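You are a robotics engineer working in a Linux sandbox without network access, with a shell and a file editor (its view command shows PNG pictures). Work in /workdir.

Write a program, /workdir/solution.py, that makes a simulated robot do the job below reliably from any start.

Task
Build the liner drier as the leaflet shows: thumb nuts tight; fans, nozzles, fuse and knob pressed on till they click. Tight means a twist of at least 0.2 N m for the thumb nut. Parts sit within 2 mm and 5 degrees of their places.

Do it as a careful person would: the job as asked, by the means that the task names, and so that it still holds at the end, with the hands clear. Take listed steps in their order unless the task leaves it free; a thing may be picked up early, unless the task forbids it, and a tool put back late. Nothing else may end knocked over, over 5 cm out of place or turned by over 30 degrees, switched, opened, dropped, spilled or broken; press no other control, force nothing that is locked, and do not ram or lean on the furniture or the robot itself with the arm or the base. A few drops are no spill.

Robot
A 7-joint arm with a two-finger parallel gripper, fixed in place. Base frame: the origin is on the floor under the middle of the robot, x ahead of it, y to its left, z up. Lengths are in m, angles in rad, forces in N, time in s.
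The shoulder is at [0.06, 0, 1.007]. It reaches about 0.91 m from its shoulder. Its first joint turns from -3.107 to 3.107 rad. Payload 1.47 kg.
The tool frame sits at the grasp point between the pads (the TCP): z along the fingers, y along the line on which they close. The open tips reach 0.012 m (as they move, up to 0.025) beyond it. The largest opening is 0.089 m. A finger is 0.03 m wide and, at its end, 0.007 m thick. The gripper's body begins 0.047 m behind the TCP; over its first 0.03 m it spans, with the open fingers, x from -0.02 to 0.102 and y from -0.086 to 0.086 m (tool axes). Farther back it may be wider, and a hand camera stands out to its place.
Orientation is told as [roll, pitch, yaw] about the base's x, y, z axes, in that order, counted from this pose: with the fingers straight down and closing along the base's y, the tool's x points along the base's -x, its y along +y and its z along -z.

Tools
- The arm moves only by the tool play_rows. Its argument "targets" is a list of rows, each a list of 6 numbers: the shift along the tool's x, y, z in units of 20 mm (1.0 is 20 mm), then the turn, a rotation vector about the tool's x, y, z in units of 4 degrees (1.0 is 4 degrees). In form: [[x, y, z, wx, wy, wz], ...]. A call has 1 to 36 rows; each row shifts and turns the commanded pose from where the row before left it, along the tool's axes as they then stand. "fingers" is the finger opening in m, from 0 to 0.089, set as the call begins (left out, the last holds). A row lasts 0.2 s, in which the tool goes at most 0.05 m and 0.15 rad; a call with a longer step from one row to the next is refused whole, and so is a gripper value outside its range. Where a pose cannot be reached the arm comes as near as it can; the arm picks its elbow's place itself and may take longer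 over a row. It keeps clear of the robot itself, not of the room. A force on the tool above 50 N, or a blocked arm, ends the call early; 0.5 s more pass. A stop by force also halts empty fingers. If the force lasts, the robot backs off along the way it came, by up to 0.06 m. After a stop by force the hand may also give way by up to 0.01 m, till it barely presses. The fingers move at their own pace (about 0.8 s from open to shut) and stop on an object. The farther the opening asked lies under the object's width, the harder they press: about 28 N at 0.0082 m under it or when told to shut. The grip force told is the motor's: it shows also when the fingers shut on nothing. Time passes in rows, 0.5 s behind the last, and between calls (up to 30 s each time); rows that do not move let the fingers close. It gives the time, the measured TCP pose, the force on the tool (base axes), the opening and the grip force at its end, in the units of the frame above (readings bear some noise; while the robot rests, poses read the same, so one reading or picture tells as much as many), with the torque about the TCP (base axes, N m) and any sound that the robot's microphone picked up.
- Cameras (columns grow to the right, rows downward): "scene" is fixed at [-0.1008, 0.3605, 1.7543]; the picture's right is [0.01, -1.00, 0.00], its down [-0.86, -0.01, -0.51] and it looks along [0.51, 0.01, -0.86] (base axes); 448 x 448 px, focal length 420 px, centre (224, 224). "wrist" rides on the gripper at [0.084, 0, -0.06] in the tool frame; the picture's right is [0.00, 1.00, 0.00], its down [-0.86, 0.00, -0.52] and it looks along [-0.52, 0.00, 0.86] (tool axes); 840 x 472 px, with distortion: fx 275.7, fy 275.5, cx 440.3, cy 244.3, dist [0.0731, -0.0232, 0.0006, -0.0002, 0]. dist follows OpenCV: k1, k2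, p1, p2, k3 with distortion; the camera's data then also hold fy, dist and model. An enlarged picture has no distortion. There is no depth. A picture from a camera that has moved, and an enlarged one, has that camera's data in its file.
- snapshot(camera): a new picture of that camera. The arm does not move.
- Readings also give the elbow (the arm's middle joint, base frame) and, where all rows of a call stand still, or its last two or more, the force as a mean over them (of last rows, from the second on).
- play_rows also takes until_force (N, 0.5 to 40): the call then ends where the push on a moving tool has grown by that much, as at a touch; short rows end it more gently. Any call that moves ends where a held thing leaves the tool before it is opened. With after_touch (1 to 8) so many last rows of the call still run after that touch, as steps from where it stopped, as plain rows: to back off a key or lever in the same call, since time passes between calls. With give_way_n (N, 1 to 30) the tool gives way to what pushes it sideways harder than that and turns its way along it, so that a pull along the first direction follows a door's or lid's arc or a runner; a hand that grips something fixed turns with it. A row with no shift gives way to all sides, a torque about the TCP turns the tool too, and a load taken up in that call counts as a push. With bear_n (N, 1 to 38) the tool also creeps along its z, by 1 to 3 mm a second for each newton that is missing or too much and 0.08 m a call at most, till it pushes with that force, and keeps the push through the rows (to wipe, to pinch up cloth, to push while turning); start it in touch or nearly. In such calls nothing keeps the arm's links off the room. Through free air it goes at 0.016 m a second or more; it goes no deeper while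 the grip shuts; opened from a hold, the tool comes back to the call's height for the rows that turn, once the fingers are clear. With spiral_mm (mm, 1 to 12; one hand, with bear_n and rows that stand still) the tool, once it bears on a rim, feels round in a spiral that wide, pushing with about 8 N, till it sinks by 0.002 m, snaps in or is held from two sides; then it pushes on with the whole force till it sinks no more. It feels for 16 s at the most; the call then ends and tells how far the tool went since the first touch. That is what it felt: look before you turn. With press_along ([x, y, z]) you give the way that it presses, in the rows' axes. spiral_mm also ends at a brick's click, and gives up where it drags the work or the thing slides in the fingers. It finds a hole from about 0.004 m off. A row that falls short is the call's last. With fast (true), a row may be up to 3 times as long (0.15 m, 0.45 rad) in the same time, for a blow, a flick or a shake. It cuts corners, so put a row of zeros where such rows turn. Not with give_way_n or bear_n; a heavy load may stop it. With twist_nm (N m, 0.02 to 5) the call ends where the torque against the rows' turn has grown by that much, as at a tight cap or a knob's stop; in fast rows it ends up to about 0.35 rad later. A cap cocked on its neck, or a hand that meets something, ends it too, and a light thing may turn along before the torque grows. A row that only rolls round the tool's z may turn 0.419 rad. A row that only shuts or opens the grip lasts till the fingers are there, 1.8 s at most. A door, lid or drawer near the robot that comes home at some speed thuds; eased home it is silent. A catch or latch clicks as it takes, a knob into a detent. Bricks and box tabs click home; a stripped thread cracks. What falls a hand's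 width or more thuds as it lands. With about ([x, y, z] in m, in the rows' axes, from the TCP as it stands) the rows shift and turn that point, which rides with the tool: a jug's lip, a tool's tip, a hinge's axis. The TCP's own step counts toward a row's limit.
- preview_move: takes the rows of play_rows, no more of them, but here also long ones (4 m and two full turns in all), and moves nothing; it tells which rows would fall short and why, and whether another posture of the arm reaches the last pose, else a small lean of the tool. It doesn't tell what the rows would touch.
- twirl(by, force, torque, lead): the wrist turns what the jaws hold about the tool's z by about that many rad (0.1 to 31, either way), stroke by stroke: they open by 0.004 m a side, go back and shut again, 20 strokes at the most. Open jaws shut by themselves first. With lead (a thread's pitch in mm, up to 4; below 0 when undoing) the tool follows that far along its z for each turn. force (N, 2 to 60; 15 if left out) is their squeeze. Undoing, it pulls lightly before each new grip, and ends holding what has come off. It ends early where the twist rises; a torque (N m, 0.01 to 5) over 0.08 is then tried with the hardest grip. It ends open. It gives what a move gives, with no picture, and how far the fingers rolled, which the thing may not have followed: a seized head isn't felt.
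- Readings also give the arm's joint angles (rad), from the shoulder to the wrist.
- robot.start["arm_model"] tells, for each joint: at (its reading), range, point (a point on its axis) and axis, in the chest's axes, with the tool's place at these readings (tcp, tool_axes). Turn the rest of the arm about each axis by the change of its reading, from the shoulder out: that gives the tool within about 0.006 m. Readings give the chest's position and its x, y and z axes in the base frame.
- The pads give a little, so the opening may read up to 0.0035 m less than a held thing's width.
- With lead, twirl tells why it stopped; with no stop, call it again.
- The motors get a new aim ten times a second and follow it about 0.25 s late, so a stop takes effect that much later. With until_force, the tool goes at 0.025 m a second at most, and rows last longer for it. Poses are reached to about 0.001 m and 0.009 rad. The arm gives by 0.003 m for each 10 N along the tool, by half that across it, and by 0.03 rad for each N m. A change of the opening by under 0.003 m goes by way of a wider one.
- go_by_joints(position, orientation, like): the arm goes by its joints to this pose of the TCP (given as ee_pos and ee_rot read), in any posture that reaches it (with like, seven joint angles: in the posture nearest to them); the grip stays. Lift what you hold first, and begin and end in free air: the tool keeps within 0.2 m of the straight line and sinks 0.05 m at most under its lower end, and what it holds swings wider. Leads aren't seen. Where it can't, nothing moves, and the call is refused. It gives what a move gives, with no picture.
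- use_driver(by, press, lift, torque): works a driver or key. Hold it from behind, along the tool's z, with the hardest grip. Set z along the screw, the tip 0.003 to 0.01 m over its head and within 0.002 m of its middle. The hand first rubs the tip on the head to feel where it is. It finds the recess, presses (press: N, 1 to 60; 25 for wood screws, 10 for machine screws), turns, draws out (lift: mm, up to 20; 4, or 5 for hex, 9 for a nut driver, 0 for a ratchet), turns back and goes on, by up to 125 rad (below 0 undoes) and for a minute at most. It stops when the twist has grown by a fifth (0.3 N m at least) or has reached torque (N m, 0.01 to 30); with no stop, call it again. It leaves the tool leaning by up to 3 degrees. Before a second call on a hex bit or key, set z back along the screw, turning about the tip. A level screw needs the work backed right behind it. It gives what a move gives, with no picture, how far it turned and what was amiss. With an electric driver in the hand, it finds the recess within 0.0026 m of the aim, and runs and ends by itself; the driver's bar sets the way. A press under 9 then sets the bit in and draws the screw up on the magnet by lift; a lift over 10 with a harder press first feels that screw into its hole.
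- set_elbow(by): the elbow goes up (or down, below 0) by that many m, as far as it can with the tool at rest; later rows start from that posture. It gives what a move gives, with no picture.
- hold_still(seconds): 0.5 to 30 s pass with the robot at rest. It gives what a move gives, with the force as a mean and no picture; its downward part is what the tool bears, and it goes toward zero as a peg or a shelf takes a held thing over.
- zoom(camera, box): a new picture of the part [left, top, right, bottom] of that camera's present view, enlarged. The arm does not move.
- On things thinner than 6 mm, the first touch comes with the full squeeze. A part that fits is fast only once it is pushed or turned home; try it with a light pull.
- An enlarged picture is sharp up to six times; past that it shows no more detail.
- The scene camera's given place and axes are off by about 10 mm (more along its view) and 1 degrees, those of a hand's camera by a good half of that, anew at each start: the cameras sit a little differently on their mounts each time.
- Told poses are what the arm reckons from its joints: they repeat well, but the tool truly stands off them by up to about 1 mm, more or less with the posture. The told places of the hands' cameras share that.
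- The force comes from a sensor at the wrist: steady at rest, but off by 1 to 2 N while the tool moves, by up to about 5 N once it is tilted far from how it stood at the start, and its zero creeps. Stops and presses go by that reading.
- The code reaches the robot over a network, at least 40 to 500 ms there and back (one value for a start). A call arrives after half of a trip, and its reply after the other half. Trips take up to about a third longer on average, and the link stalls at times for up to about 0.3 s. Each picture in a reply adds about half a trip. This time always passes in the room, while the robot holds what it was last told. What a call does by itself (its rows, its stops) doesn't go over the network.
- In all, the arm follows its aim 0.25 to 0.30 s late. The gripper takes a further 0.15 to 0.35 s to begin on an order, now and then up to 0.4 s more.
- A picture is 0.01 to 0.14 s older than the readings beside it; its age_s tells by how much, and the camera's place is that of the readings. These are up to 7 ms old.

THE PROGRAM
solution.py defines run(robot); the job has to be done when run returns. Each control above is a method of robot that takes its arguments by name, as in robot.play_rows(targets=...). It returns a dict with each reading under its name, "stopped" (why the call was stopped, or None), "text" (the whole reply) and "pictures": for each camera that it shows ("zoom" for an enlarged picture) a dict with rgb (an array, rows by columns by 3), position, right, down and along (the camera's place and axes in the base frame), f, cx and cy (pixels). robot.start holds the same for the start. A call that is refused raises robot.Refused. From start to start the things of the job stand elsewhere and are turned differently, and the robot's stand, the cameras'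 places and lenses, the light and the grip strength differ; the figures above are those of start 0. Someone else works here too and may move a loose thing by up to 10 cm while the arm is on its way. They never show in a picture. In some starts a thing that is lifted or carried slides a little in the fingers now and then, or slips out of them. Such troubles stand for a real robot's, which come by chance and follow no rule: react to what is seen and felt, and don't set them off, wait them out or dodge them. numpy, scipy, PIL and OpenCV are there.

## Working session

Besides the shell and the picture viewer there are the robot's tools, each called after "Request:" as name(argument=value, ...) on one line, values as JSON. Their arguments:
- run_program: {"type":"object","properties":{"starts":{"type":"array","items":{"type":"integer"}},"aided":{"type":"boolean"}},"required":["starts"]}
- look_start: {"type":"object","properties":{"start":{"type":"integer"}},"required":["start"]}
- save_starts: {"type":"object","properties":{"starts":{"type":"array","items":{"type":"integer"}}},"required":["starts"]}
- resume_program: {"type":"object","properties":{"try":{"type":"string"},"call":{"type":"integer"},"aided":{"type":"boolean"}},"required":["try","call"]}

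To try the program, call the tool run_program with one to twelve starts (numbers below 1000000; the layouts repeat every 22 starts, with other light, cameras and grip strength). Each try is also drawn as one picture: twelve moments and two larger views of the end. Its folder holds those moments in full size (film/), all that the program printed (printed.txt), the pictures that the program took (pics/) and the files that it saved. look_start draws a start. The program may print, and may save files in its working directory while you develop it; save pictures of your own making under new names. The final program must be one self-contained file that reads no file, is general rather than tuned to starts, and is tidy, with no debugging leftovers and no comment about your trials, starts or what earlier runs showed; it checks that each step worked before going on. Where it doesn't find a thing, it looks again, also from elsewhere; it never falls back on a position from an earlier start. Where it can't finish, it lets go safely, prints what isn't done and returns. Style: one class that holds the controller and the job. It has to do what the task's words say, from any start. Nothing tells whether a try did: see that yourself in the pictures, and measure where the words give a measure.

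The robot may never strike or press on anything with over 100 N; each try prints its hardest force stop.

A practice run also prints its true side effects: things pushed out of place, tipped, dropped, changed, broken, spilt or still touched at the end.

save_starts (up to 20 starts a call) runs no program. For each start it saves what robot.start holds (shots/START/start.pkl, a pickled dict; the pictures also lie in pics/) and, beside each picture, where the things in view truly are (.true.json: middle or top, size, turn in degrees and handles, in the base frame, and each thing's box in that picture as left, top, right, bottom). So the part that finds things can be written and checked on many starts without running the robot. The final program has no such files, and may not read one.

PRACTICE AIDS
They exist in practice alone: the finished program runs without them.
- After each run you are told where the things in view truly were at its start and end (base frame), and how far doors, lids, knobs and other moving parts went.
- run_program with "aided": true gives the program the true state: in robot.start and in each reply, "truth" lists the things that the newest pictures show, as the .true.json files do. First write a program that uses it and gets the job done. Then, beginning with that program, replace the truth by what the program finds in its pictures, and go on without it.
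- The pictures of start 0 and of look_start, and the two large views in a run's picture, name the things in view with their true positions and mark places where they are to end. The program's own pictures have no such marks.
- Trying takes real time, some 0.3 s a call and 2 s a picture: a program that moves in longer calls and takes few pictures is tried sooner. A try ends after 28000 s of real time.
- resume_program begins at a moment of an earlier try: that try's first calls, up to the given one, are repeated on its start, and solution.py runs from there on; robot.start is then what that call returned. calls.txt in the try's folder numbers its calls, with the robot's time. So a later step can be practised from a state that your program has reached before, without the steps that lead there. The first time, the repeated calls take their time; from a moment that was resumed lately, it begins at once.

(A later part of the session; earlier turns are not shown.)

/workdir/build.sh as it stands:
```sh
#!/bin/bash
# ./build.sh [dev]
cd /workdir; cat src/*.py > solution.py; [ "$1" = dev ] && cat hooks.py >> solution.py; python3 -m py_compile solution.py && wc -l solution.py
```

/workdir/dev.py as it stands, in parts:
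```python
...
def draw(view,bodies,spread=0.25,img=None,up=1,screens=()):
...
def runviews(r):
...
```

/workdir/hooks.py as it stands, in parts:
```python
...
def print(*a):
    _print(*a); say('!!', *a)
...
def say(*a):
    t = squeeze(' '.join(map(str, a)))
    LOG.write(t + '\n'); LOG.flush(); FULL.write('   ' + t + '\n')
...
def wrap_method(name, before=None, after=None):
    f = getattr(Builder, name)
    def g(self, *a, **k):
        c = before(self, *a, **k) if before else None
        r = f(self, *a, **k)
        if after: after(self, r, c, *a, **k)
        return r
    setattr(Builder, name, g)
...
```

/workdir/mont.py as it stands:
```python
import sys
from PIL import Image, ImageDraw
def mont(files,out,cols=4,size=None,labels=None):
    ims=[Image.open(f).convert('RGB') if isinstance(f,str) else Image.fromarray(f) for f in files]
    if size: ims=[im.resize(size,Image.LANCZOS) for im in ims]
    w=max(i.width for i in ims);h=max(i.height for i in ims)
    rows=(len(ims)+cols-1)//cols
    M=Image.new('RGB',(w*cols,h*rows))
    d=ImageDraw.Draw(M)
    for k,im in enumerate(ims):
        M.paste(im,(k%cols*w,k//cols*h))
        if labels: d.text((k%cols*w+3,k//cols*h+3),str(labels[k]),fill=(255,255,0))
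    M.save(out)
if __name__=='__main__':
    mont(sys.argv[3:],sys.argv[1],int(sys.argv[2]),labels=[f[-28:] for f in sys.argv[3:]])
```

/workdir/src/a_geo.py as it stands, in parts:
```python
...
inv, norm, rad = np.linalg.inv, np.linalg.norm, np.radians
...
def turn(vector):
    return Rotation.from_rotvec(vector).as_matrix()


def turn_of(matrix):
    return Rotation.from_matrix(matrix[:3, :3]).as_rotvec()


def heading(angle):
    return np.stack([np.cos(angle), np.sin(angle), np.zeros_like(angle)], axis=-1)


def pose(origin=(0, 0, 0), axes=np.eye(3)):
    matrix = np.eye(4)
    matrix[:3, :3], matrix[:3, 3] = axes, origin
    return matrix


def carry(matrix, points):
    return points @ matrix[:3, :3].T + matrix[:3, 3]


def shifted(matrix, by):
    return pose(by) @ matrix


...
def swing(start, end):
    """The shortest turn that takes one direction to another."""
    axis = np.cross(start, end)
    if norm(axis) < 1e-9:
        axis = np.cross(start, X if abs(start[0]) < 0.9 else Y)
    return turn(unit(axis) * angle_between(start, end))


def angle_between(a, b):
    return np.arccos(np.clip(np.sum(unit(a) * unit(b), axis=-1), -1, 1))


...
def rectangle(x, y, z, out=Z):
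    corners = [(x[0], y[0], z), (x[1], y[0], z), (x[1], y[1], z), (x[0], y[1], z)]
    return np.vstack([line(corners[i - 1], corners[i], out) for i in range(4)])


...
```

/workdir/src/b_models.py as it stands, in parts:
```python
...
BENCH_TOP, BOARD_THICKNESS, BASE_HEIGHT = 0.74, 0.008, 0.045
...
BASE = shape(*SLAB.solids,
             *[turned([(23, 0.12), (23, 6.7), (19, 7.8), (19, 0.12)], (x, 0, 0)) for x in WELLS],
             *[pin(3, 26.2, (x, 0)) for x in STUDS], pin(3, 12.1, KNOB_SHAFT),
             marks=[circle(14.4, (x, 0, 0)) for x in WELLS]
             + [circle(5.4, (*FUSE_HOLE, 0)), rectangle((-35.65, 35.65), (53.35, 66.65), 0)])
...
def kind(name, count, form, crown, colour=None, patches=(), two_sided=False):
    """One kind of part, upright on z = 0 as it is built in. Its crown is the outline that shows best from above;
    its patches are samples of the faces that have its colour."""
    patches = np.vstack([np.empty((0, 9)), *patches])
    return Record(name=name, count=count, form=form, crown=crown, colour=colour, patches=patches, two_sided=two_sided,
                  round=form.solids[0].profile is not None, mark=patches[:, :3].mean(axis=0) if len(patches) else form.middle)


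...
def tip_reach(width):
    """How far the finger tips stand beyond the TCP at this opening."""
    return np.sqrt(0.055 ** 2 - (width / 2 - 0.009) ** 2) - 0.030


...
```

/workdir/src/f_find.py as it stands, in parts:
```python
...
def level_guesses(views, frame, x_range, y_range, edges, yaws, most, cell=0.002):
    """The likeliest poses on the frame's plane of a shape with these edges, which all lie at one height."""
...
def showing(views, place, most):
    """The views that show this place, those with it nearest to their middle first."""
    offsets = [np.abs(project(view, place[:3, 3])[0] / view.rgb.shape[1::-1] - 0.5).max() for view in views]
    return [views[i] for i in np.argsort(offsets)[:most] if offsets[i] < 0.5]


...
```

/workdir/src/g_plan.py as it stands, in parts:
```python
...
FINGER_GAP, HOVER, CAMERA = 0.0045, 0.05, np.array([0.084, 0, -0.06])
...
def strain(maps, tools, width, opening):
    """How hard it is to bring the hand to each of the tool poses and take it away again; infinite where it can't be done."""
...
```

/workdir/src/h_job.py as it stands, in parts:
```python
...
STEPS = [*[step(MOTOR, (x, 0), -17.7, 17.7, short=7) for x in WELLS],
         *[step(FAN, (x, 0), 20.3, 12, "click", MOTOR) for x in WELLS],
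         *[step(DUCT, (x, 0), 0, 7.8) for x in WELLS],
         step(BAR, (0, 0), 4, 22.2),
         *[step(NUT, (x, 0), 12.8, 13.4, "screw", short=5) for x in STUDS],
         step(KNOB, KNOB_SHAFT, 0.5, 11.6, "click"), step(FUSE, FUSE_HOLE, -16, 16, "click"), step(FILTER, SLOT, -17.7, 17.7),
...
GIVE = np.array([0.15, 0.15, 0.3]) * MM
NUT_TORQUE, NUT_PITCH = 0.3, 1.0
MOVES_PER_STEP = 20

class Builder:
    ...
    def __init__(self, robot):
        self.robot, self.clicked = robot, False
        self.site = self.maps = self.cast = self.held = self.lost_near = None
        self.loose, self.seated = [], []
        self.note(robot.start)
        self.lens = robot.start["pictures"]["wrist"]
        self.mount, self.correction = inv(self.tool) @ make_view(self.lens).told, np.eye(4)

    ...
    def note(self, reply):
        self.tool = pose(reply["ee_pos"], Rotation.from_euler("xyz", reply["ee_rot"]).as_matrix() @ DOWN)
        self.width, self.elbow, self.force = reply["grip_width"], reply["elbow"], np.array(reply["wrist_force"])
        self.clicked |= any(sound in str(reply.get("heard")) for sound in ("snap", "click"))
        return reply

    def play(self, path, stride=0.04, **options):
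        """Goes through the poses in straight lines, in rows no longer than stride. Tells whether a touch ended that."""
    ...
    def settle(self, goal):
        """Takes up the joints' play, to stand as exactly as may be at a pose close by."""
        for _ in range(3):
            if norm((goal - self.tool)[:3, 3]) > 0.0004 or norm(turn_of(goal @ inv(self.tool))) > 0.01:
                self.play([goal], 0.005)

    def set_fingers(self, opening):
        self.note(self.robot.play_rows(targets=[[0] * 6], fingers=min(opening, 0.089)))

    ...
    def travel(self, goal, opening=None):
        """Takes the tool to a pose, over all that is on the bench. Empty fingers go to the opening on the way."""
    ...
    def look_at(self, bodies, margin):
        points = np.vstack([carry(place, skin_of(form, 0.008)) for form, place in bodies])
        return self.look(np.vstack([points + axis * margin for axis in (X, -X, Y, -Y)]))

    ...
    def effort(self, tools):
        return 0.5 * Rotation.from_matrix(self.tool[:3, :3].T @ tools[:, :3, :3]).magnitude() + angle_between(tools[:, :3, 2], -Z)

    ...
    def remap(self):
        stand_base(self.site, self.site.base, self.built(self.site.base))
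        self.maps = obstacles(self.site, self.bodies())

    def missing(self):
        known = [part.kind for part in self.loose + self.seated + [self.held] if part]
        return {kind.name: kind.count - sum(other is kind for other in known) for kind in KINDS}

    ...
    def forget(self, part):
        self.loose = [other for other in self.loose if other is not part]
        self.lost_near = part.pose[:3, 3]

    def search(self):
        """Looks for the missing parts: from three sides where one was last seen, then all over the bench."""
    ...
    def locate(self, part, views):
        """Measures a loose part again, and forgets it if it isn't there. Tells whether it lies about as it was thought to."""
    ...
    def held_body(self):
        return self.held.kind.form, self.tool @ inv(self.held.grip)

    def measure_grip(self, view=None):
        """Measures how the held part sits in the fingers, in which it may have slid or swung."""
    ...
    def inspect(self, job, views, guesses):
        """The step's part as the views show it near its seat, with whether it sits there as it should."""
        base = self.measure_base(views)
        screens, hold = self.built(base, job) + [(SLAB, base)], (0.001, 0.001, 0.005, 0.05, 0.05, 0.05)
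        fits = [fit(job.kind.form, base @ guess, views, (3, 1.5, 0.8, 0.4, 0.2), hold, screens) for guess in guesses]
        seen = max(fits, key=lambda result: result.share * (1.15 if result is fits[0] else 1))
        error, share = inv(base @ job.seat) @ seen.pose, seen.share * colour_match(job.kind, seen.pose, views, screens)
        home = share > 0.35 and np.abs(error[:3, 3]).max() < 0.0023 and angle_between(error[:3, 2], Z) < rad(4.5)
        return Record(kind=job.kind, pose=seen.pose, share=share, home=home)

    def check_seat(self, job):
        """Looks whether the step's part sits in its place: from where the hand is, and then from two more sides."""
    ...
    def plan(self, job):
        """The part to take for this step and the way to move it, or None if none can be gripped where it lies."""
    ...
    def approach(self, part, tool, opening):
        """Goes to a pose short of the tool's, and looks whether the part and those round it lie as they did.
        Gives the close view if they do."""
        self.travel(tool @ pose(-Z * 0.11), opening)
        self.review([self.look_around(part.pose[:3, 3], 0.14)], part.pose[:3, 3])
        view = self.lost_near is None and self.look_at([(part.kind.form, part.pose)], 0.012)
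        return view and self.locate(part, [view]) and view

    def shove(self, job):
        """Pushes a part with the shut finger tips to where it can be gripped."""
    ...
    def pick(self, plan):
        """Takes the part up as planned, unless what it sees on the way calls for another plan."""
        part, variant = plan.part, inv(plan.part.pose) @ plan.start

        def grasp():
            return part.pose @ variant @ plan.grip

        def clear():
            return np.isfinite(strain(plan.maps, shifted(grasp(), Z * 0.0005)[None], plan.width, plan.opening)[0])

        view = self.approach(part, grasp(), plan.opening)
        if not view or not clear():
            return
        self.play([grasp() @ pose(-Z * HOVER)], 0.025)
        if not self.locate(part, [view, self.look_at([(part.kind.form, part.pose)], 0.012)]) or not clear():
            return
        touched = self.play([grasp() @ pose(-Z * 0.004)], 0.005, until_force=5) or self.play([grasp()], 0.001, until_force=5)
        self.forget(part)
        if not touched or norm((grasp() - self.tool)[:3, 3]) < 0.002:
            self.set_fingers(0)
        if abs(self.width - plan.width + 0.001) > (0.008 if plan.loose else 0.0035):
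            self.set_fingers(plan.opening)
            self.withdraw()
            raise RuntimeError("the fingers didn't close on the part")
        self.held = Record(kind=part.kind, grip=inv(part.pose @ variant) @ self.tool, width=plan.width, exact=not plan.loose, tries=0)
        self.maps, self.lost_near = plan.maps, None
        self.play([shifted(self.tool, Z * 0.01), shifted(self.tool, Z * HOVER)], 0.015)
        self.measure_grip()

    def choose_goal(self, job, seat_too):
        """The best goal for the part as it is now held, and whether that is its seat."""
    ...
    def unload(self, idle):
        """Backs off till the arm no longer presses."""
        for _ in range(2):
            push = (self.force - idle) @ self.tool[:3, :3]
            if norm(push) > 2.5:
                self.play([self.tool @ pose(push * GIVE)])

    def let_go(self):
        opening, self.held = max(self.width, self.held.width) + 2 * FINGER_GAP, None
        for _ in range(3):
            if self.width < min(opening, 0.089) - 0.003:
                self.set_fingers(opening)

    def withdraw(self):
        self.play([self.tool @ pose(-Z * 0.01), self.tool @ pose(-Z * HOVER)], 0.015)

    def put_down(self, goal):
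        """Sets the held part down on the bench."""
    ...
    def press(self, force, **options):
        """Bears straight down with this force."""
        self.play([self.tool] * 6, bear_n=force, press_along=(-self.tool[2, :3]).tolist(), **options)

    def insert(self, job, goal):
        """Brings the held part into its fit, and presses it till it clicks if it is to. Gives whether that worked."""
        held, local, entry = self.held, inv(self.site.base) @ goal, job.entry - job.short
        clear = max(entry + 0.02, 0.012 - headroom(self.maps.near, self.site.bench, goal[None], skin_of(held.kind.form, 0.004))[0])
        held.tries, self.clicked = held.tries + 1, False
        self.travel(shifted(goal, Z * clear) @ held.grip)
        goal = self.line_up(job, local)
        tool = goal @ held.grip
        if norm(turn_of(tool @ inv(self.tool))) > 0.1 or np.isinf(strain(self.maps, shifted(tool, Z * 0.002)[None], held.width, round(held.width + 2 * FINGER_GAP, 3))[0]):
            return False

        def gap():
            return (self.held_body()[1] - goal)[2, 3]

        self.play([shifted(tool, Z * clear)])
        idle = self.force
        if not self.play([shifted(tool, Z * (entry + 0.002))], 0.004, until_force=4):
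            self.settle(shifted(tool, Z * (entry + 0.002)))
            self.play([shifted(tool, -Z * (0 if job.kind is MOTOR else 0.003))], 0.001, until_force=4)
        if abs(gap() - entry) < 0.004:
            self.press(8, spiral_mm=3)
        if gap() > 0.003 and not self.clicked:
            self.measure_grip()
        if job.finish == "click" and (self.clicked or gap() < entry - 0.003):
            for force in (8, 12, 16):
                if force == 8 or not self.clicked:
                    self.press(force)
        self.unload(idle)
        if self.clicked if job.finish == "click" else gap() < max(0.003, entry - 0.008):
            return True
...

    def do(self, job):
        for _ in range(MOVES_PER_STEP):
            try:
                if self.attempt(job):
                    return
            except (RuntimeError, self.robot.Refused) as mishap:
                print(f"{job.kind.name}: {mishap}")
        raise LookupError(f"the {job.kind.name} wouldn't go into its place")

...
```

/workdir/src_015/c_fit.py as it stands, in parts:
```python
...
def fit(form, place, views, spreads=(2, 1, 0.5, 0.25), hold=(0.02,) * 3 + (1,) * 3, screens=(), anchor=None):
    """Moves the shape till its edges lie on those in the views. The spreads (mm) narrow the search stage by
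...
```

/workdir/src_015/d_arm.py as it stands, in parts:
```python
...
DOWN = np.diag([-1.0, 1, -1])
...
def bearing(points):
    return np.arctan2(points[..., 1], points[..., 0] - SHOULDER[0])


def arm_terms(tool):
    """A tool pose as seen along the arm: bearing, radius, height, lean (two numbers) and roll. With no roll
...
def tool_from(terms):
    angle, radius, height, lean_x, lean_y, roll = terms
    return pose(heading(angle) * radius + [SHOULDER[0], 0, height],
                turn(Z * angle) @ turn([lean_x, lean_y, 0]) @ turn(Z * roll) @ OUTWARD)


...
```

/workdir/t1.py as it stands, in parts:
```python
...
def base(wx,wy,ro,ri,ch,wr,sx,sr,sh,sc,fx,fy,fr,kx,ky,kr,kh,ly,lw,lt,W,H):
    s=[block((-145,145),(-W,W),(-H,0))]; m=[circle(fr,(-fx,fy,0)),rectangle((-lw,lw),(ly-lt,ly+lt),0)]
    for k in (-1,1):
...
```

View /workdir/runs/016_start10/film.png

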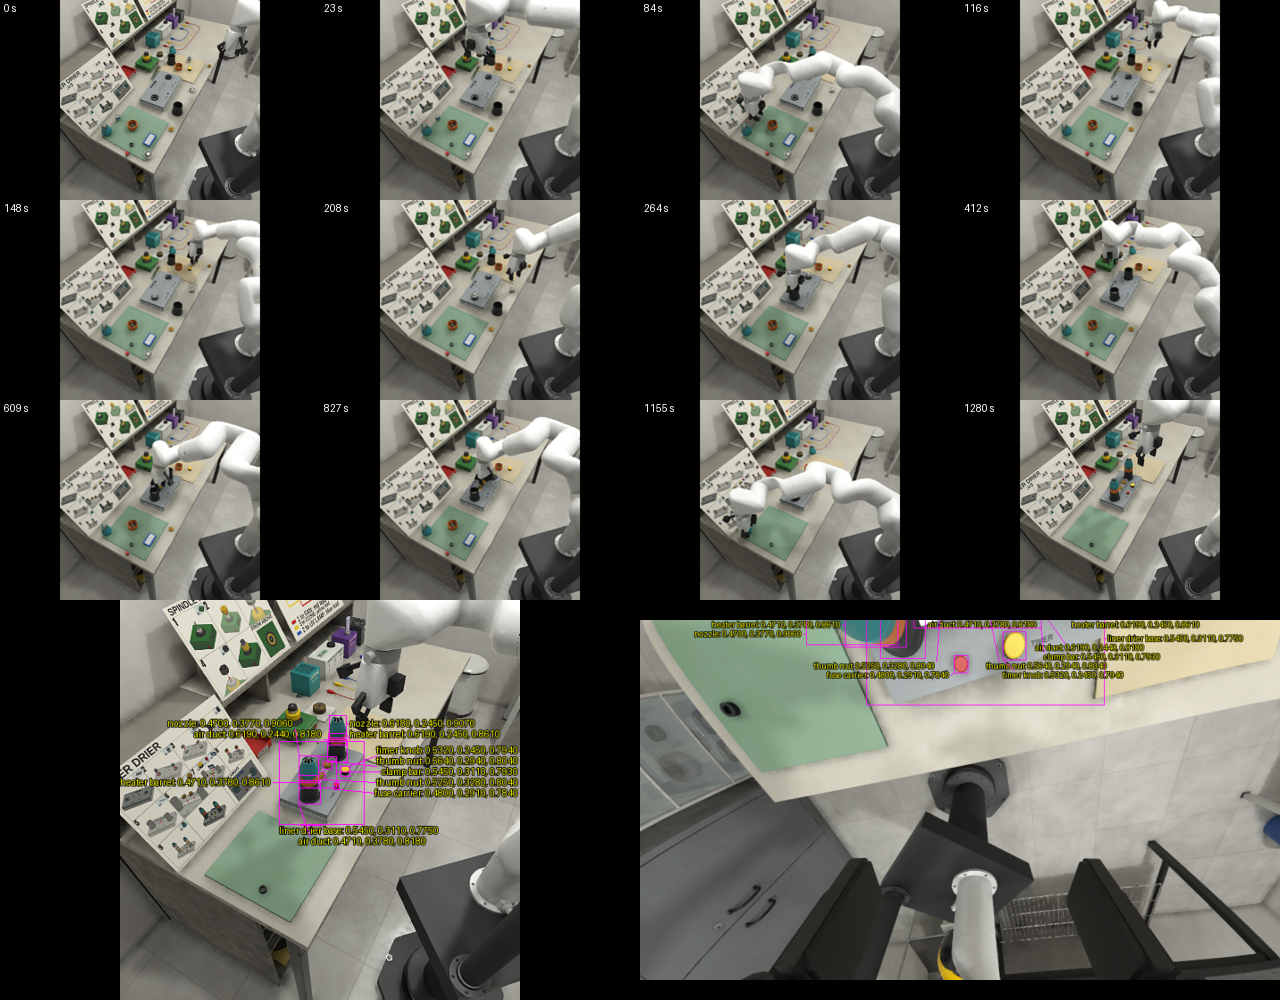

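```bash
cd /workdir && python3 - <<'E'
f='/workdir/src/h_job.py'; s=open(f).read()
def sub(a, b):
    global s
    assert s.count(a) == 1, a; s = s.replace(a, b)
def between(a, b, new):
    global s
    i = s.index(a); j = s.index(b, i); s = s[:i] + new + s[j:]
between('''        def grasp():
''', '''        self.maps, self.lost_near = plan.maps, None
''', '''        def grasp():
            """The planned grip on the part as it now shows, raised or drawn in a little if it has to be."""
            tool = part.pose @ variant @ plan.grip
            tools = np.array([shifted(tool, Z * up - heading(bearing(tool[:3, 3])) * back)
                              for back in (0, 0.0015, 0.003) for up in (0, 0.001, 0.002)])
            return next(iter(tools[np.isfinite(strain(plan.maps, pose(Z * 0.0005) @ tools, plan.width, plan.opening))]), None)

        view = self.approach(part, plan.start @ plan.grip, plan.opening)
        if not view or grasp() is None:
            return
        self.play([grasp() @ pose(-Z * HOVER)], 0.025)
        tool = grasp() if self.locate(part, [view, self.look_at([(part.kind.form, part.pose)], 0.012)]) else None
        if tool is None:
            return
        touched = self.play([tool @ pose(-Z * 0.004)], 0.005, until_force=5) or self.play([tool], 0.001, until_force=5)
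        self.forget(part)
        if not touched or norm((tool - self.tool)[:3, 3]) < 0.002:
            self.set_fingers(0)
        if abs(self.width - plan.width + 0.001) > (0.008 if plan.loose else 0.0035):
            self.set_fingers(plan.opening)
            self.withdraw()
            raise RuntimeError("the fingers didn't close on the part")
        offset = inv(part.pose @ variant @ plan.grip) @ self.tool
        offset[1, 3] = 0
        self.held = Record(kind=part.kind, grip=plan.grip @ offset, width=plan.width, exact=not plan.loose, tries=0)
''')
sub("        part, variant = plan.part, inv(plan.part.pose) @ plan.start\n", "        part, variant = plan.part, inv(plan.part.pose) @ plan.start\n")
sub("self.robot, self.clicked = robot, False", "self.robot, self.fast = robot, False")
sub("self.clicked |= any(", "self.fast |= any(")
sub("self.play([self.tool] * 6, bear_n=force", "self.play([self.tool] * 8, bear_n=force")
sub('''"""Brings the held part into its fit, and presses it till it clicks if it is to. Gives whether that worked."""''',
    '''"""Brings the held part into its fit, and presses it if it is to click. Tells whether it is in far enough to be let go."""''')
sub("held.tries, self.clicked = held.tries + 1, False", "held.tries, self.fast = held.tries + 1, False")
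between("        if gap() > 0.003 and not self.clicked:", "    def do(self, job):", '''        if gap() > 0.003 and not self.fast:
            self.measure_grip()
        if job.finish == "click" and (self.fast or gap() < entry - 0.003):
            for force in (8, 12, 16):
                self.press(force, give_way_n=2)
                if self.fast:
                    break
        self.unload(idle)
        if self.fast or gap() < max(0.003, entry - 0.008):
            return True
        self.play([shifted(self.tool, Z * (max(entry - gap(), 0) + 0.005))], 0.005)
        return False

    def come_over(self, point, opening):
        """Takes the upright hand to where its finger tips stand a little over the point. Gives the pose that has them at it."""
        terms = arm_terms(pose(point + Z * tip_reach(opening), DOWN))
        tools = np.array([tool_from([*terms[:3], 0, 0, roll]) for roll in np.linspace(-2.4, 2.4, 17)])
        tool = tools[(np.minimum(strain(self.maps, tools, opening, opening), 9) + 0.1 * self.effort(tools)).argmin()]
        self.travel(shifted(tool, Z * 0.03), opening)
        return tool

    def screw(self, torque):
        """Turns the nut between the fingers till it is tight."""
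        for _ in range(6):
            stopped = self.note(self.robot.twirl(by=30, force=15, torque=torque, lead=NUT_PITCH))["stopped"]
            if stopped:
                break
        self.fast = "torque asked for" in str(stopped)
        if self.width < NUT_OPENING - 0.003:
            self.set_fingers(NUT_OPENING)

    def make_fast(self, job, place):
        """For a part that sits in its fit but isn't fast: screws it on once more, or presses it home with the shut finger tips."""
        if job.finish == "screw":
            self.play([self.come_over(place[:3, 3] + Z * NUT_HOLD, NUT_OPENING)], 0.004, until_force=4)
            self.screw(NUT_TORQUES[1])
        else:
            tool, idle = self.come_over(place[:3, 3] + Z * job.kind.form.high[2], 0), self.force
            self.play([shifted(tool, -Z * 0.003)], 0.002, until_force=4)
            for force in (12, 20, 28):
                if not self.fast:
                    self.press(force)
            self.unload(idle)
        self.withdraw()

    def finish(self, job):
        """Deals with a part that has left the fingers at its seat, and tells whether the step is done.
        A part that isn't home and can't be made fast counts as loose again."""
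        for chance in (True, True, False):
            seen = self.check_seat(job)
            if seen.home and (self.fast or not job.finish) or self.fast and job.finish == "click":
                self.seated.append(job)
                self.lost_near = None
                self.remap()
                return True
            if not (chance and job.finish and seen.entered):
                break
            self.make_fast(job, seen.pose)
        if seen.share > 0.4:
            self.loose.append(seen)
            self.lost_near = None
        self.remap()
        return False

    def attempt(self, job):
        """One move toward getting a step done. Tells whether it is done."""
        if not self.held:
            at_seat = self.lost_near is not None and norm((self.lost_near - carry(self.site.base, job.seat[:3, 3]))[:2]) < 0.015
            if at_seat and self.missing()[job.kind.name] and self.finish(job):
                return True
            if self.lost_near is not None:
                self.search()
            if not any(part.kind is job.kind for part in self.loose):
                raise LookupError(f"no {job.kind.name} is to be found")
            self.fast, plan = False, self.plan(job)
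            if plan:
                self.pick(plan)
            else:
                self.shove(job)
        if not self.held:
            return False
        goal, final = self.choose_goal(job, self.held.tries < 3)
        if not final:
            self.put_down(goal)
        if not final or not self.insert(job, goal):
            return False
        self.lost_near = self.held_body()[1][:3, 3]
        self.let_go()
        if job.finish == "screw":
            self.settle(pose(self.lost_near + Z * (NUT_HOLD + tip_reach(NUT_OPENING)), swing(self.tool[:3, 2], -Z) @ self.tool[:3, :3]))
            self.screw(NUT_TORQUES[0])
        self.withdraw()
        return self.finish(job)

''')
sub("NUT_TORQUE, NUT_PITCH = 0.3, 1.0\n", "NUT_TORQUES, NUT_PITCH = (0.3, 0.25), 1.0\nNUT_OPENING, NUT_HOLD = 0.035, 0.0047  # the tips take a nut this far over its underside, so that the fingers pass the ducts\n")
sub('''        home = share > 0.35 and np.abs(error[:3, 3]).max() < 0.0023 and angle_between(error[:3, 2], Z) < rad(4.5)
        return Record(kind=job.kind, pose=seen.pose, share=share, home=home)''',
'''        lean, aside, height = angle_between(error[:3, 2], Z), norm(error[:2, 3]), error[2, 3]
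        return Record(kind=job.kind, pose=seen.pose, share=share, home=share > 0.35 and max(aside, abs(height)) < 0.0025 and lean < rad(5),
                      entered=share > 0.35 and aside < 0.003 and height < job.entry - 0.002 and lean < rad(9))''')
sub("with whether it sits there as it should.", "with whether it has entered its fit and whether it is home.")
open(f,'w').write(s)
print(round(0.055**2-(0.013-0.009)**2,7)**.5-0.03, (0.055**2-(0.0175-0.009)**2)**.5-0.03)
E
cat >> hooks2.py <<'E'
wrap_method('make_fast', lambda s, *a: say('MAKE FAST', s.robot.n))
E
cat > S <<'E'
#!/bin/bash
# S run : one-line-per-step summary of what is unusual
for R in /workdir/runs/${1}*; do echo "## $(basename $R)"; python3 - $R <<'P'
import re,sys
out=[];cur='';last=None
for l in open(sys.argv[1]+'/log.txt'):
    l=l.strip(); t=None
    if l.startswith('=== step'): p=l.split(); out.append(cur); cur='[%s %s @%s]'%(p[2],p[3][:3],p[p.index('call')+1]); continue
    if l.startswith('plan'):
        m=re.match(r'plan (\S+) (final )?(loose )?.* r(\S+) lean (\d+)',l); t='plan none' if not m else None if m[2] and float(m[1])<1 else 'plan%s%s r%s l%s'%(m[1],'L'*bool(m[3]),m[4],m[5])
    elif l.startswith('#'):
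        if 'twirl' in l: t='tw'+('!' if 'torque asked' in l else ' '+l.split('|')[1][:60] if l.count('|') and l.split('|')[1] else '')
        elif 'bear_n' in l:
            f=re.search(r'mF\[(.*?)\]',l); f=[round(float(x)) for x in f[1].split(',')] if f else ''
            st=l.split('|')[1] if '|' in l else ''
            t=('sp' if 'spiral' in l else 'b'+re.search(r'bear_n=(\d+)',l)[1]+str(f).replace(' ',''))+('*' if 'snap' in l else '')+('' if 'sank' in st or not st else '<'+st[:70]+'>')
        elif 'until_force' in l and 'snap' in l: t='touch*'
        else: t=l.split()[0]+' '+' '.join(l.split('|')[1:])[:130]
    elif re.match(r'(locate|base|seat|parts|grip|inspect HOME|cal)',l): pass
    else: t=l[:150]
    if t: cur+=' '+t+';'
out.append(cur); print(' '.join(o for o in out if ';' in o))
P
done
E
chmod +x S; ./build.sh dev; ./S 016_start10
```

```text
0.02485435260760991 0.02433921236087251
1781 solution.py
## 016_start10
 scan 19; [0 mot @28] sp; [1 mot @52] !! motor: the fingers didn't close on the part; review 66 gone [] new [('motor', 0.48, [732.0, 12.0, 748.0], 0)] missing []; [2 fan @89] touch*; b8[-2,-2,7]; [3 fan @115] sp*; b8[-4,-2,7]; [6 cla @186] plan none; shoved 193; review 197 gone [] new [('clamp bar', 0.71, [732.0, 306.0, 740.0], 0)] missing []; plan none; shoved 204; review 208 gone [] new [('clamp bar', 0.72, [709.0, 323.0, 740.0], 0)] missing []; plan none; shoved 215; review 219 gone [] new [('clamp bar', 0.76, [690.0, 337.0, 740.0], 0)] missing []; plan3.04 r0.73 l9; [7 thu @243] sp; tw; tw; tw!; [8 thu @272] #283 row 7: the held thing left the tool; !! thumb nut: the part has slipped out of the fingers; review 287 gone [] new [('thumb nut', 0.59, [248.0, 347.0, 740.0], 0)] missing []; tw; tw; tw!; [9 kno @316] touch*; b8[-5,-2,8]; [10 fus @342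] sp*; b8[-3,-2,7]; [11 fil @369] plan0.22L r0.50 l0; plan0.25L r0.50 l0; put down 388; plan3.95 r0.62 l60; put down 404; sp; [14 noz @476] sp*; b8[-2,-2,7]; [15 noz @500] plan3.77 r0.85 l39; put down 516; sp*; b8[-5,-2,7]; !! The liner drier is built.; end cpu 130;
```

Request:
run_program(starts=[15,19,8])

```text
start 15: the program ran to its end; ended at 1234 s after 489 calls; force stops 0; side effects: none; picture: runs/017_start15/film.png
truly, at the start (base frame, m): liner drier base middle [0.537, 0.255, 0.775], turned -45.0 degrees; fan motor middle [0.513, 0.114, 0.765], turned -16.0 degrees; air duct middle [0.402, 0.569, 0.779], turned -49.0 degrees; heater barrel middle [0.371, 0.423, 0.766], turned -10.0 degrees; fan motor middle [0.844, 0.004, 0.773], turned -114.0 degrees; air duct middle [0.696, 0.331, 0.773], turned -172.0 degrees; heater barrel middle [0.6, -0.072, 0.758], turned -44.0 degrees; clamp bar middle [0.87, 0.085, 0.752], turned -64.0 degrees; air filter middle [0.224, 0.401, 0.754], turned -45.0 degrees; fan middle [0.336, 0.616, 0.756], turned 83.0 degrees; nozzle middle [0.274, 0.494, 0.782], turned 89.0 degrees; thumb nut middle [0.463, 0.446, 0.754], turned 99.0 degrees; fan middle [0.776, 0.028, 0.756], turned 93.0 degrees; nozzle middle [0.917, -0.112, 0.774], turned 17.0 degrees; thumb nut middle [0.718, -0.064, 0.754], turned -167.0 degrees; timer knob middle [0.542, 0.046, 0.748], turned -158.0 degrees
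truly, at the end (base frame, m): liner drier base middle [0.537, 0.255, 0.775], turned -45.0 degrees; air duct middle [0.608, 0.184, 0.818], turned -124.0 degrees; heater barrel middle [0.607, 0.184, 0.861], turned -28.0 degrees; air duct middle [0.467, 0.326, 0.818], turned -163.0 degrees; heater barrel middle [0.467, 0.326, 0.861], turned -25.0 degrees; clamp bar middle [0.537, 0.255, 0.793], turned -45.0 degrees; air filter middle [0.58, 0.297, 0.788], turned 135.0 degrees; nozzle middle [0.466, 0.325, 0.906], turned 103.0 degrees; thumb nut middle [0.519, 0.273, 0.804], turned 45.0 degrees; nozzle middle [0.608, 0.184, 0.906], turned -67.0 degrees; thumb nut middle [0.556, 0.236, 0.804], turned -178.0 degrees; timer knob middle [0.521, 0.189, 0.794], turned -69.0 degrees; fuse carrier middle [0.472, 0.238, 0.784], turned -72.0 degrees; green parts board middle [0.308, 0.456, 0.749], turned -45.0 degrees
The liner drier is built.

start 19: the program ran to its end; ended at 1422 s after 564 calls; force stops 0; side effects: none; picture: runs/017_start19/film.png
truly, at the start (base frame, m): liner drier base middle [0.373, 0.354, 0.775], turned 44.0 degrees; fan motor middle [0.307, 0.509, 0.773], turned 88.0 degrees; air duct middle [0.214, 0.6, 0.781], turned -39.0 degrees; heater barrel middle [0.024, 0.544, 0.763], turned 36.0 degrees; fan motor middle [0.697, 0.185, 0.773], turned -117.0 degrees; air duct middle [0.633, 0.237, 0.781], turned 140.0 degrees; heater barrel middle [0.457, 0.075, 0.762], turned 32.0 degrees; clamp bar middle [0.627, 0.016, 0.752], turned 13.0 degrees; air filter middle [0.118, 0.507, 0.754], turned -45.0 degrees; fan middle [0.233, 0.478, 0.756], turned 114.0 degrees; nozzle middle [0.155, 0.672, 0.782], turned 74.0 degrees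; thumb nut middle [0.199, 0.343, 0.746], turned 149.0 degrees; fan middle [0.579, 0.462, 0.748], turned -36.0 degrees; nozzle middle [0.885, 0.162, 0.763], turned -22.0 degrees; thumb nut middle [0.794, 0.022, 0.746], turned 60.0 degrees; timer knob middle [0.501, 0.225, 0.748], turned -81.0 degrees
truly, at the end (base frame, m): liner drier base middle [0.373, 0.354, 0.775], turned 44.0 degrees; air duct middle [0.445, 0.423, 0.818], turned -48.0 degrees; heater barrel middle [0.302, 0.285, 0.861], turned -37.0 degrees; air duct middle [0.301, 0.286, 0.818], turned 166.0 degrees; heater barrel middle [0.445, 0.423, 0.861], turned 45.0 degrees; clamp bar middle [0.373, 0.354, 0.793], turned 44.0 degrees; air filter middle [0.332, 0.397, 0.788], turned 44.0 degrees; nozzle middle [0.302, 0.285, 0.906], turned 13.0 degrees; thumb nut middle [0.354, 0.336, 0.804], turned 69.0 degrees; fan middle [0.445, 0.423, 0.813], turned -26.0 degrees; nozzle middle [0.445, 0.422, 0.906], turned -156.0 degrees; thumb nut middle [0.392, 0.372, 0.804], turned 57.0 degrees; timer knob middle [0.439, 0.337, 0.794], turned -79.0 degrees; fuse carrier middle [0.388, 0.288, 0.784], turned -13.0 degrees; green parts board middle [0.202, 0.562, 0.749], turned -45.0 degrees
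duct: the base wasn't where it was thought to be
filter: the part has swung in the fingers
Not in place: heater barrel.

start 8: the program ran to its end; ended at 258 s after 164 calls; force stops 0; side effects: none; picture: runs/017_start8/film.png
truly, at the start (base frame, m): liner drier base middle [0.445, 0.247, 0.775], turned 35.0 degrees; fan motor middle [0.17, 0.272, 0.765], turned 160.0 degrees; air duct middle [0.319, 0.564, 0.781], turned 90.0 degrees; heater barrel middle [0.286, 0.409, 0.766], turned -33.0 degrees; fan motor middle [0.497, 0.027, 0.765], turned -28.0 degrees; air duct middle [0.605, -0.086, 0.781], turned -47.0 degrees; heater barrel middle [0.618, 0.1, 0.763], turned -30.0 degrees; clamp bar middle [0.825, -0.211, 0.744], turned 112.0 degrees; air filter middle [0.189, 0.366, 0.754], turned -45.0 degrees; fan middle [0.407, 0.445, 0.756], turned 26.0 degrees; nozzle middle [0.245, 0.308, 0.782], turned -52.0 degrees; thumb nut middle [0.215, 0.232, 0.746], turned 84.0 degrees; fan middle [0.632, -0.174, 0.748], turned 9.0 degrees; nozzle middle [0.864, 0.003, 0.782], turned 95.0 degrees; thumb nut middle [0.756, -0.039, 0.754], turned 65.0 degrees; timer knob middle [0.535, -0.069, 0.748], turned 50.0 degrees
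truly, at the end (base frame, m): liner drier base middle [0.445, 0.247, 0.775], turned 35.0 degrees; fan motor middle [0.526, 0.305, 0.792], turned 136.0 degrees; air duct middle [0.319, 0.564, 0.781], turned 90.0 degrees; heater barrel middle [0.286, 0.409, 0.766], turned -33.0 degrees; air duct middle [0.364, 0.189, 0.818], turned 7.0 degrees; heater barrel middle [0.618, 0.1, 0.763], turned -30.0 degrees; clamp bar middle [0.825, -0.211, 0.744], turned 112.0 degrees; air filter middle [0.189, 0.366, 0.754], turned -45.0 degrees; fan middle [0.363, 0.189, 0.813], turned -10.0 degrees; nozzle middle [0.245, 0.308, 0.782], turned -52.0 degrees; thumb nut middle [0.215, 0.232, 0.746], turned 84.0 degrees; fan middle [0.526, 0.305, 0.813], turned -9.0 degrees; nozzle middle [0.864, 0.003, 0.782], turned 95.0 degrees; thumb nut middle [0.756, -0.039, 0.754], turned 65.0 degrees; timer knob middle [0.535, -0.069, 0.748], turned 50.0 degrees; fuse carrier middle [0.183, 0.499, 0.763], turned -152.0 degrees
fan: the fingers didn't close on the part
Stopped: the drier's base isn't to be found.
Not in place: duct, duct, clamp bar, thumb nut, thumb nut, knob, fuse, filter, heater barrel, heater barrel, nozzle, nozzle.
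```

```bash
cd /workdir; ./S 017; grep -E "inspect NOT" runs/017*/log.txt; tail -12 runs/017_start8/full.txt | cut -c1-150; ls runs/017_start8/pics | tail -12
```

```text
## 017_start15
 scan 20; [1 mot @52] plan1.93 r0.78 l19; sp; [2 fan @78] touch*; b8[-1,-2,7]; [3 fan @101] touch*; b8[-2,-1,7]; [6 cla @172] plan none; shoved 179; review 183 gone [] new [('clamp bar', 0.68, [775.0, 52.0, 748.0], 0)] missing []; [7 thu @206] tw; tw; tw!; [8 thu @233] tw; tw; tw!; [9 kno @262] touch*; b8[-2,-1,7]; [10 fus @288] b8[-1,-2,6]; b12[-2,-2,10]*; [11 fil @316] plan0.23L r0.43 l0; put down 332; plan4.55 r0.67 l24; put down 348; [14 noz @416] sp*; b8[-1,-2,7]; [15 noz @440] plan3.00 r0.85 l40; put down 457; sp*; b8[-2,-1,6]; !! The liner drier is built.; end cpu 85;
## 017_start19
 scan 19; [1 mot @51] sp; [2 fan @74] sp*; b8[-1,-1,8]; [3 fan @101] touch*; b8[-1,-1,7]; [4 duc @127] !! duct: the base wasn't where it was thought to be; [7 thu @201] tw; tw; tw!; [8 thu @227] plan0.84 r0.74 l10; put down 243; sp; tw; tw; tw!; [9 kno @273] sp*; b8[-1,-1,7]; [10 fus @300] plan1.37 r0.73 l9; plan1.37 r0.73 l9; sp; b8[-2,-1,7]; b12[-1,-1,9]*; [11 fil @330] plan4.01 r0.52 l24; put down 346; plan4.15 r0.58 l25; SLID share 0.78 [-2. -0. 9.8] [-0. 20.6 -0.1]; !! filter: the part has swung in the fingers; put down 365; MOVED share 0.40 [-0. 0. 0.] [-0. -0. 0.] tilt 4.8; review 374 gone [] new [('filter', 0.56, [533.0, 193.0, 754.0], 90)] missing []; plan3.98 r0.53 l54; put down 390; sp; inspect NOT filt share 0.79 [-1.3 0.18 -2.97] [0.8 -0.1 -0.1] tilt 0.6; [14 noz @464] sp*; b8[-3,-1,6]; [15 noz @491] plan1.39L r0.82 l30; put down 507; plan5.09 r0.60 l40; plan5.10 r0.60 l40; plan5.10 r0.60 l40; plan5.10 r0.60 l40; plan5.10 r0.60 l40; put down 535; sp*; b8[-2,-1,7]; inspect NOT heat share 0.32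 [-0.75 -1.54 -2.72] [-1.5 0.3 -0.1] tilt 1.7; !! Not in place: heater barrel.; end cpu 83;
## 017_start8
 scan 20; [2 fan @72] !! fan: the fingers didn't close on the part; review 86 gone [] new [('fan', 0.59, [340.0, 459.0, 748.0], 0)] missing []; touch*; b8[-2,0,7]; [3 fan @111] touch*; b8[-2,-2,7]; [4 duc @134] !! Stopped: the drier's base isn't to be found.; !! Not in place: duct, duct, clamp bar, thumb nut, thumb nut, knob, fuse, filter, heater barrel, heater barrel, nozzle, nozzle.; end cpu 33;
runs/017_start19/log.txt:inspect NOT filt share 0.79 [-1.3 0.18 -2.97] [0.8 -0.1 -0.1] tilt 0.6
runs/017_start19/log.txt:inspect NOT heat share 0.32 [-0.75 -1.54 -2.72] [-1.5 0.3 -0.1] tilt 1.7
#151 play_ n1 p[363.5 187.8 851.9] F[-0.4 0.2 -0.5] w53.8 t240.2 T[-0.02 -0.06 -0.01] q[ 0.37 -0.19  0.19  2.6   0.05  0.73 -0.09]
#152 play_ n1 p[363.3 189. 850.8] F[-0.7 0.2 -0.5] w53.8 t241.1 T[-0.03 -0.12 -0.01] q[ 0.37 -0.18  0.18  2.6   0.06  0.73 -0.1 ]
#153 play_ until_force=4 n13 p[363.4 188.4 841.8] F[-0.7 0. 0.5] w53.8 mF |row 13: touch t244.4 T[-0.01 -0.08  0.  ] q[ 0.37 -0.16  0.19  2.61  0.05  
#154 play_ fingers=0.063 n1 p[363.4 188.4 841.9] F[-0.5 0.1 -0.1] w62.7 t246.2 T[-0.02 -0.07  0.  ] q[ 0.37 -0.16  0.19  2.61  0.05  0.7  -0.09]
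#155 play_ n4 p[363.2 188.6 891.4] F[-0.6 0. -0.4] w62.7 t247.6 T[ 0.   -0.08 -0.01] q[ 0.38 -0.27  0.18  2.55  0.07  0.87 -0.11]
#158 play_ fingers=0.089 n10 p[367.7 198.6 1085.4] F[-1. 0.4 0. ] w89.0 t251.0 T[-0.05 -0.15 -0.04] q[ 0.38 -0.56  0.15  2.26  0.09  1.23 -0.09]
#160 play_ fingers=0.089 n9 p[481.5 271.5 1076.5] F[-0.5 0.1 -0.2] w89.0 t253.6 T[-0.01 -0.08 -0.01] q[ 0.36  0.08  0.22  1.63 -0.02  1.44  0.02]
#162 play_ fingers=0.089 n11 p[484.8 155.2 1063.6] F[-0.6 0.3 -0.5] w89.0 t256.6 T[-0.03 -0.08 -0.03] q[ 0.17 -0.17  0.01  2.    0.37  1.26 -0.2 ]
   !! Stopped: the drier's base isn't to be found.
#164 go_by n0 p[453.8 144.6 1079.9] F[-0.6 0.2 -0.1] w89.0 t258.3 T[-0.02 -0.08 -0.01] q[ 0.33 -0.2   0.02  1.93  0.    1.41  0.08]
   !! Not in place: duct, duct, clamp bar, thumb nut, thumb nut, knob, fuse, filter, heater barrel, heater barrel, nozzle, nozzle.
   end cpu 33
173_zoom.json
173_zoom.png
183_zoom.json
183_zoom.png
184_zoom.json
184_zoom.png
186_zoom.json
186_zoom.png
189_zoom.json
189_zoom.png
191_zoom.json
191_zoom.png
```

```bash
cd /workdir && python3 - <<'E'
from PIL import Image
import glob
fs=sorted(glob.glob('runs/017_start8/pics/*zoom.png'))[-6:]
ims=[Image.open(f).convert('RGB') for f in fs]; print([i.size for i in ims])
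W,H=560,315; o=Image.new('RGB',(W*2,H*3))
for k,i in enumerate(ims): o.paste(i.resize((W,H)),(k%2*W,k//2*H))
o.save('v/a.png')
E
grep -E "^ *(base|cal)" runs/017_start8/log.txt | cut -c1-100; sed -n '/^def runviews/,/^$/p' dev.py
```

```text
[(840, 475), (840, 475), (840, 475), (840, 475), (840, 475), (840, 475)]
cal [2.72 0.84 -1.69] [-0.1 0.7 0.1] views 6 base [444.67 247.21 785.17] [-1.55 -0.88]
base [-0.04 0.27 -0.2 ] [0.1 -0.1 -0. ]
base [-0.21 0.45 -0.16] [0.1 0. -0.1]
base [-0.3 -0.37 0.08] [0. 0.1 0. ]
base [-0.34 -0.09 0.04] [0. 0.1 0. ]
base [0.01 0.36 -0.15] [0.1 -0.1 -0. ]
base [-0.15 0.13 -0.08] [0. -0. -0.]
base [-0.23 -0.4 -0.1 ] [0.1 0. 0. ]
base [-0.03 -0.26 0.08] [0.1 0. 0. ]
base [-0.18 0.07 -0.26] [0.1 0. -0.1]
def runviews(r):
    R=sorted(glob.glob('/workdir/runs/%s*'%r))[-1]; st=pickle.load(gzip.open(sorted(glob.glob(R+'/state*'))[-1]))
    calls=[int(l.split()[0]) for l in open(R+'/calls.txt') if 'zoom' in l]; fs=sorted(glob.glob(R+'/pics/*zoom*.png'))
    calls=calls[len(calls)-len(fs):]
    class V:
        def __getitem__(s,n):
            v=load(fs[calls.index(n)]); v.camera=v.told@st['correction']; v.cast=st['cast']; v.tool=v.told@inv(st['mount']); return v
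    return V(),st
```

View /workdir/v/a.png

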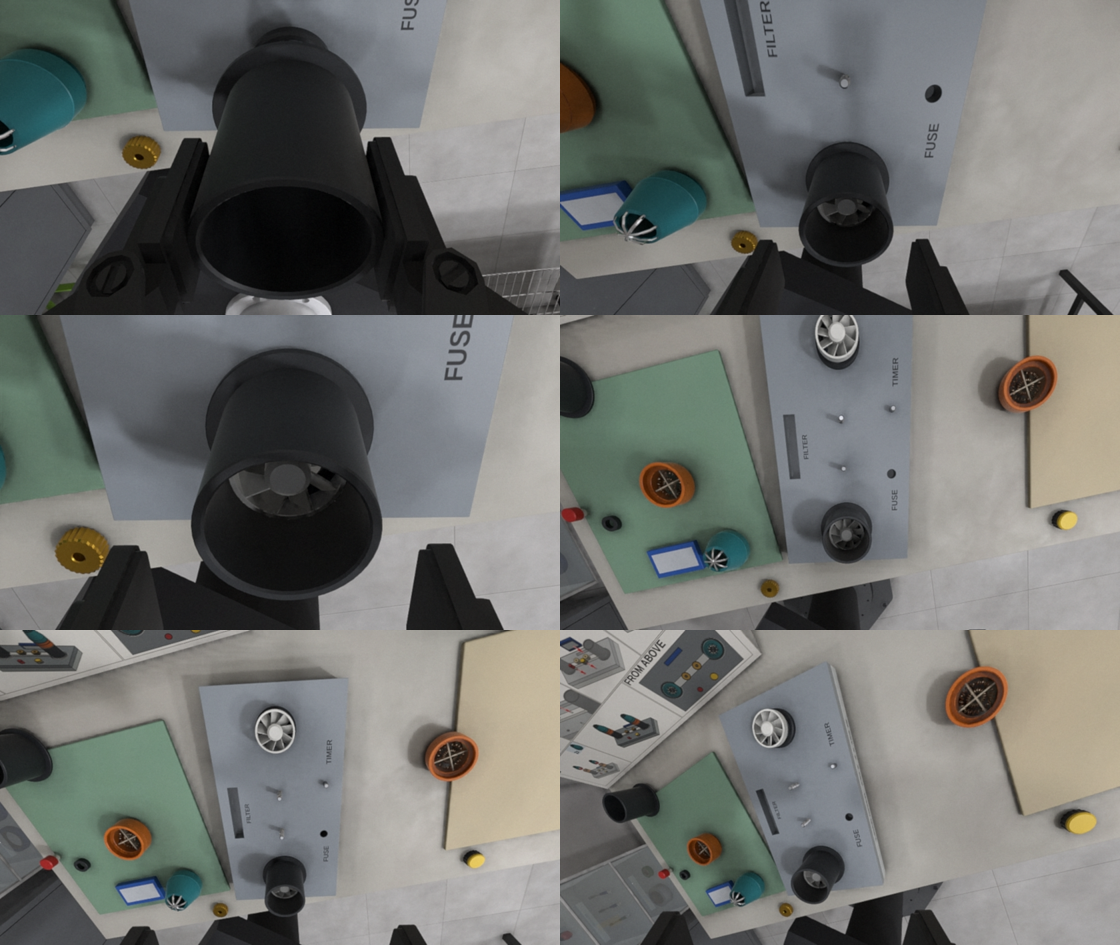

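```bash
cd /workdir && cat > t31.py <<'E'
from dev import *
import gzip
V,st=runviews('017_start8'); views=[V[n] for n in (159,161,163)]; bench,base=st['site'][0],st['site'][3]
print(carry(inv(bench),base[:3,3]))
built=lambda b:[(j.kind.form,b@j.seat) for j in STEPS[:4]]
print([round(fit(BASE,base,[v],(2,1,.5),screens=built(base)).share,2) for v in views],[round(fit(BASE,base,[v],(6,3,1.5,.8,.5),screens=built(base)).share,2) for v in views])
top = rectangle((-145, 145), (-80, 80), 0)[::2]
g=level_guesses(views, shifted(bench, Z * BASE_HEIGHT), (-0.35, 0.35), (-0.2, 0.2), top, rad(np.arange(0, 180, 2)), 3, 0.004)
for p in g: print((inv(base)@p)[:3,3],np.degrees(turn_of(inv(base)@p)),[round(fit(BASE,q,showing(views,q,1),(6,3,1.5,.8,.5),screens=built(q)).share,2) for q in (p,p@pose(axes=turn(Z*np.pi)))])
v=views[1]; Image.fromarray(draw(v,[(BASE,base)],0.5,screens=built(base),up=1.5)).save('v/a.png')
E
OMP_NUM_THREADS=1 python3 t31.py
```

```text
[-0.06   -0.0008  0.0452]
[np.float64(0.46), np.float64(0.47), np.float64(0.46)] [np.float64(0.46), np.float64(0.47), np.float64(0.36)]
[ 0.0011 -0.0018 -0.0002] [ 0.0508 -0.0887 -0.5629] [np.float64(0.29), np.float64(0.25)]
[-0.0093  0.256   0.    ] [ 0.0445 -0.0921  7.4371] [np.float64(0.17), np.float64(0.16)]
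[-0.0034  0.1718 -0.    ] [ 0.0445 -0.0921  7.4371] [np.float64(0.1), np.float64(0.09)]
```

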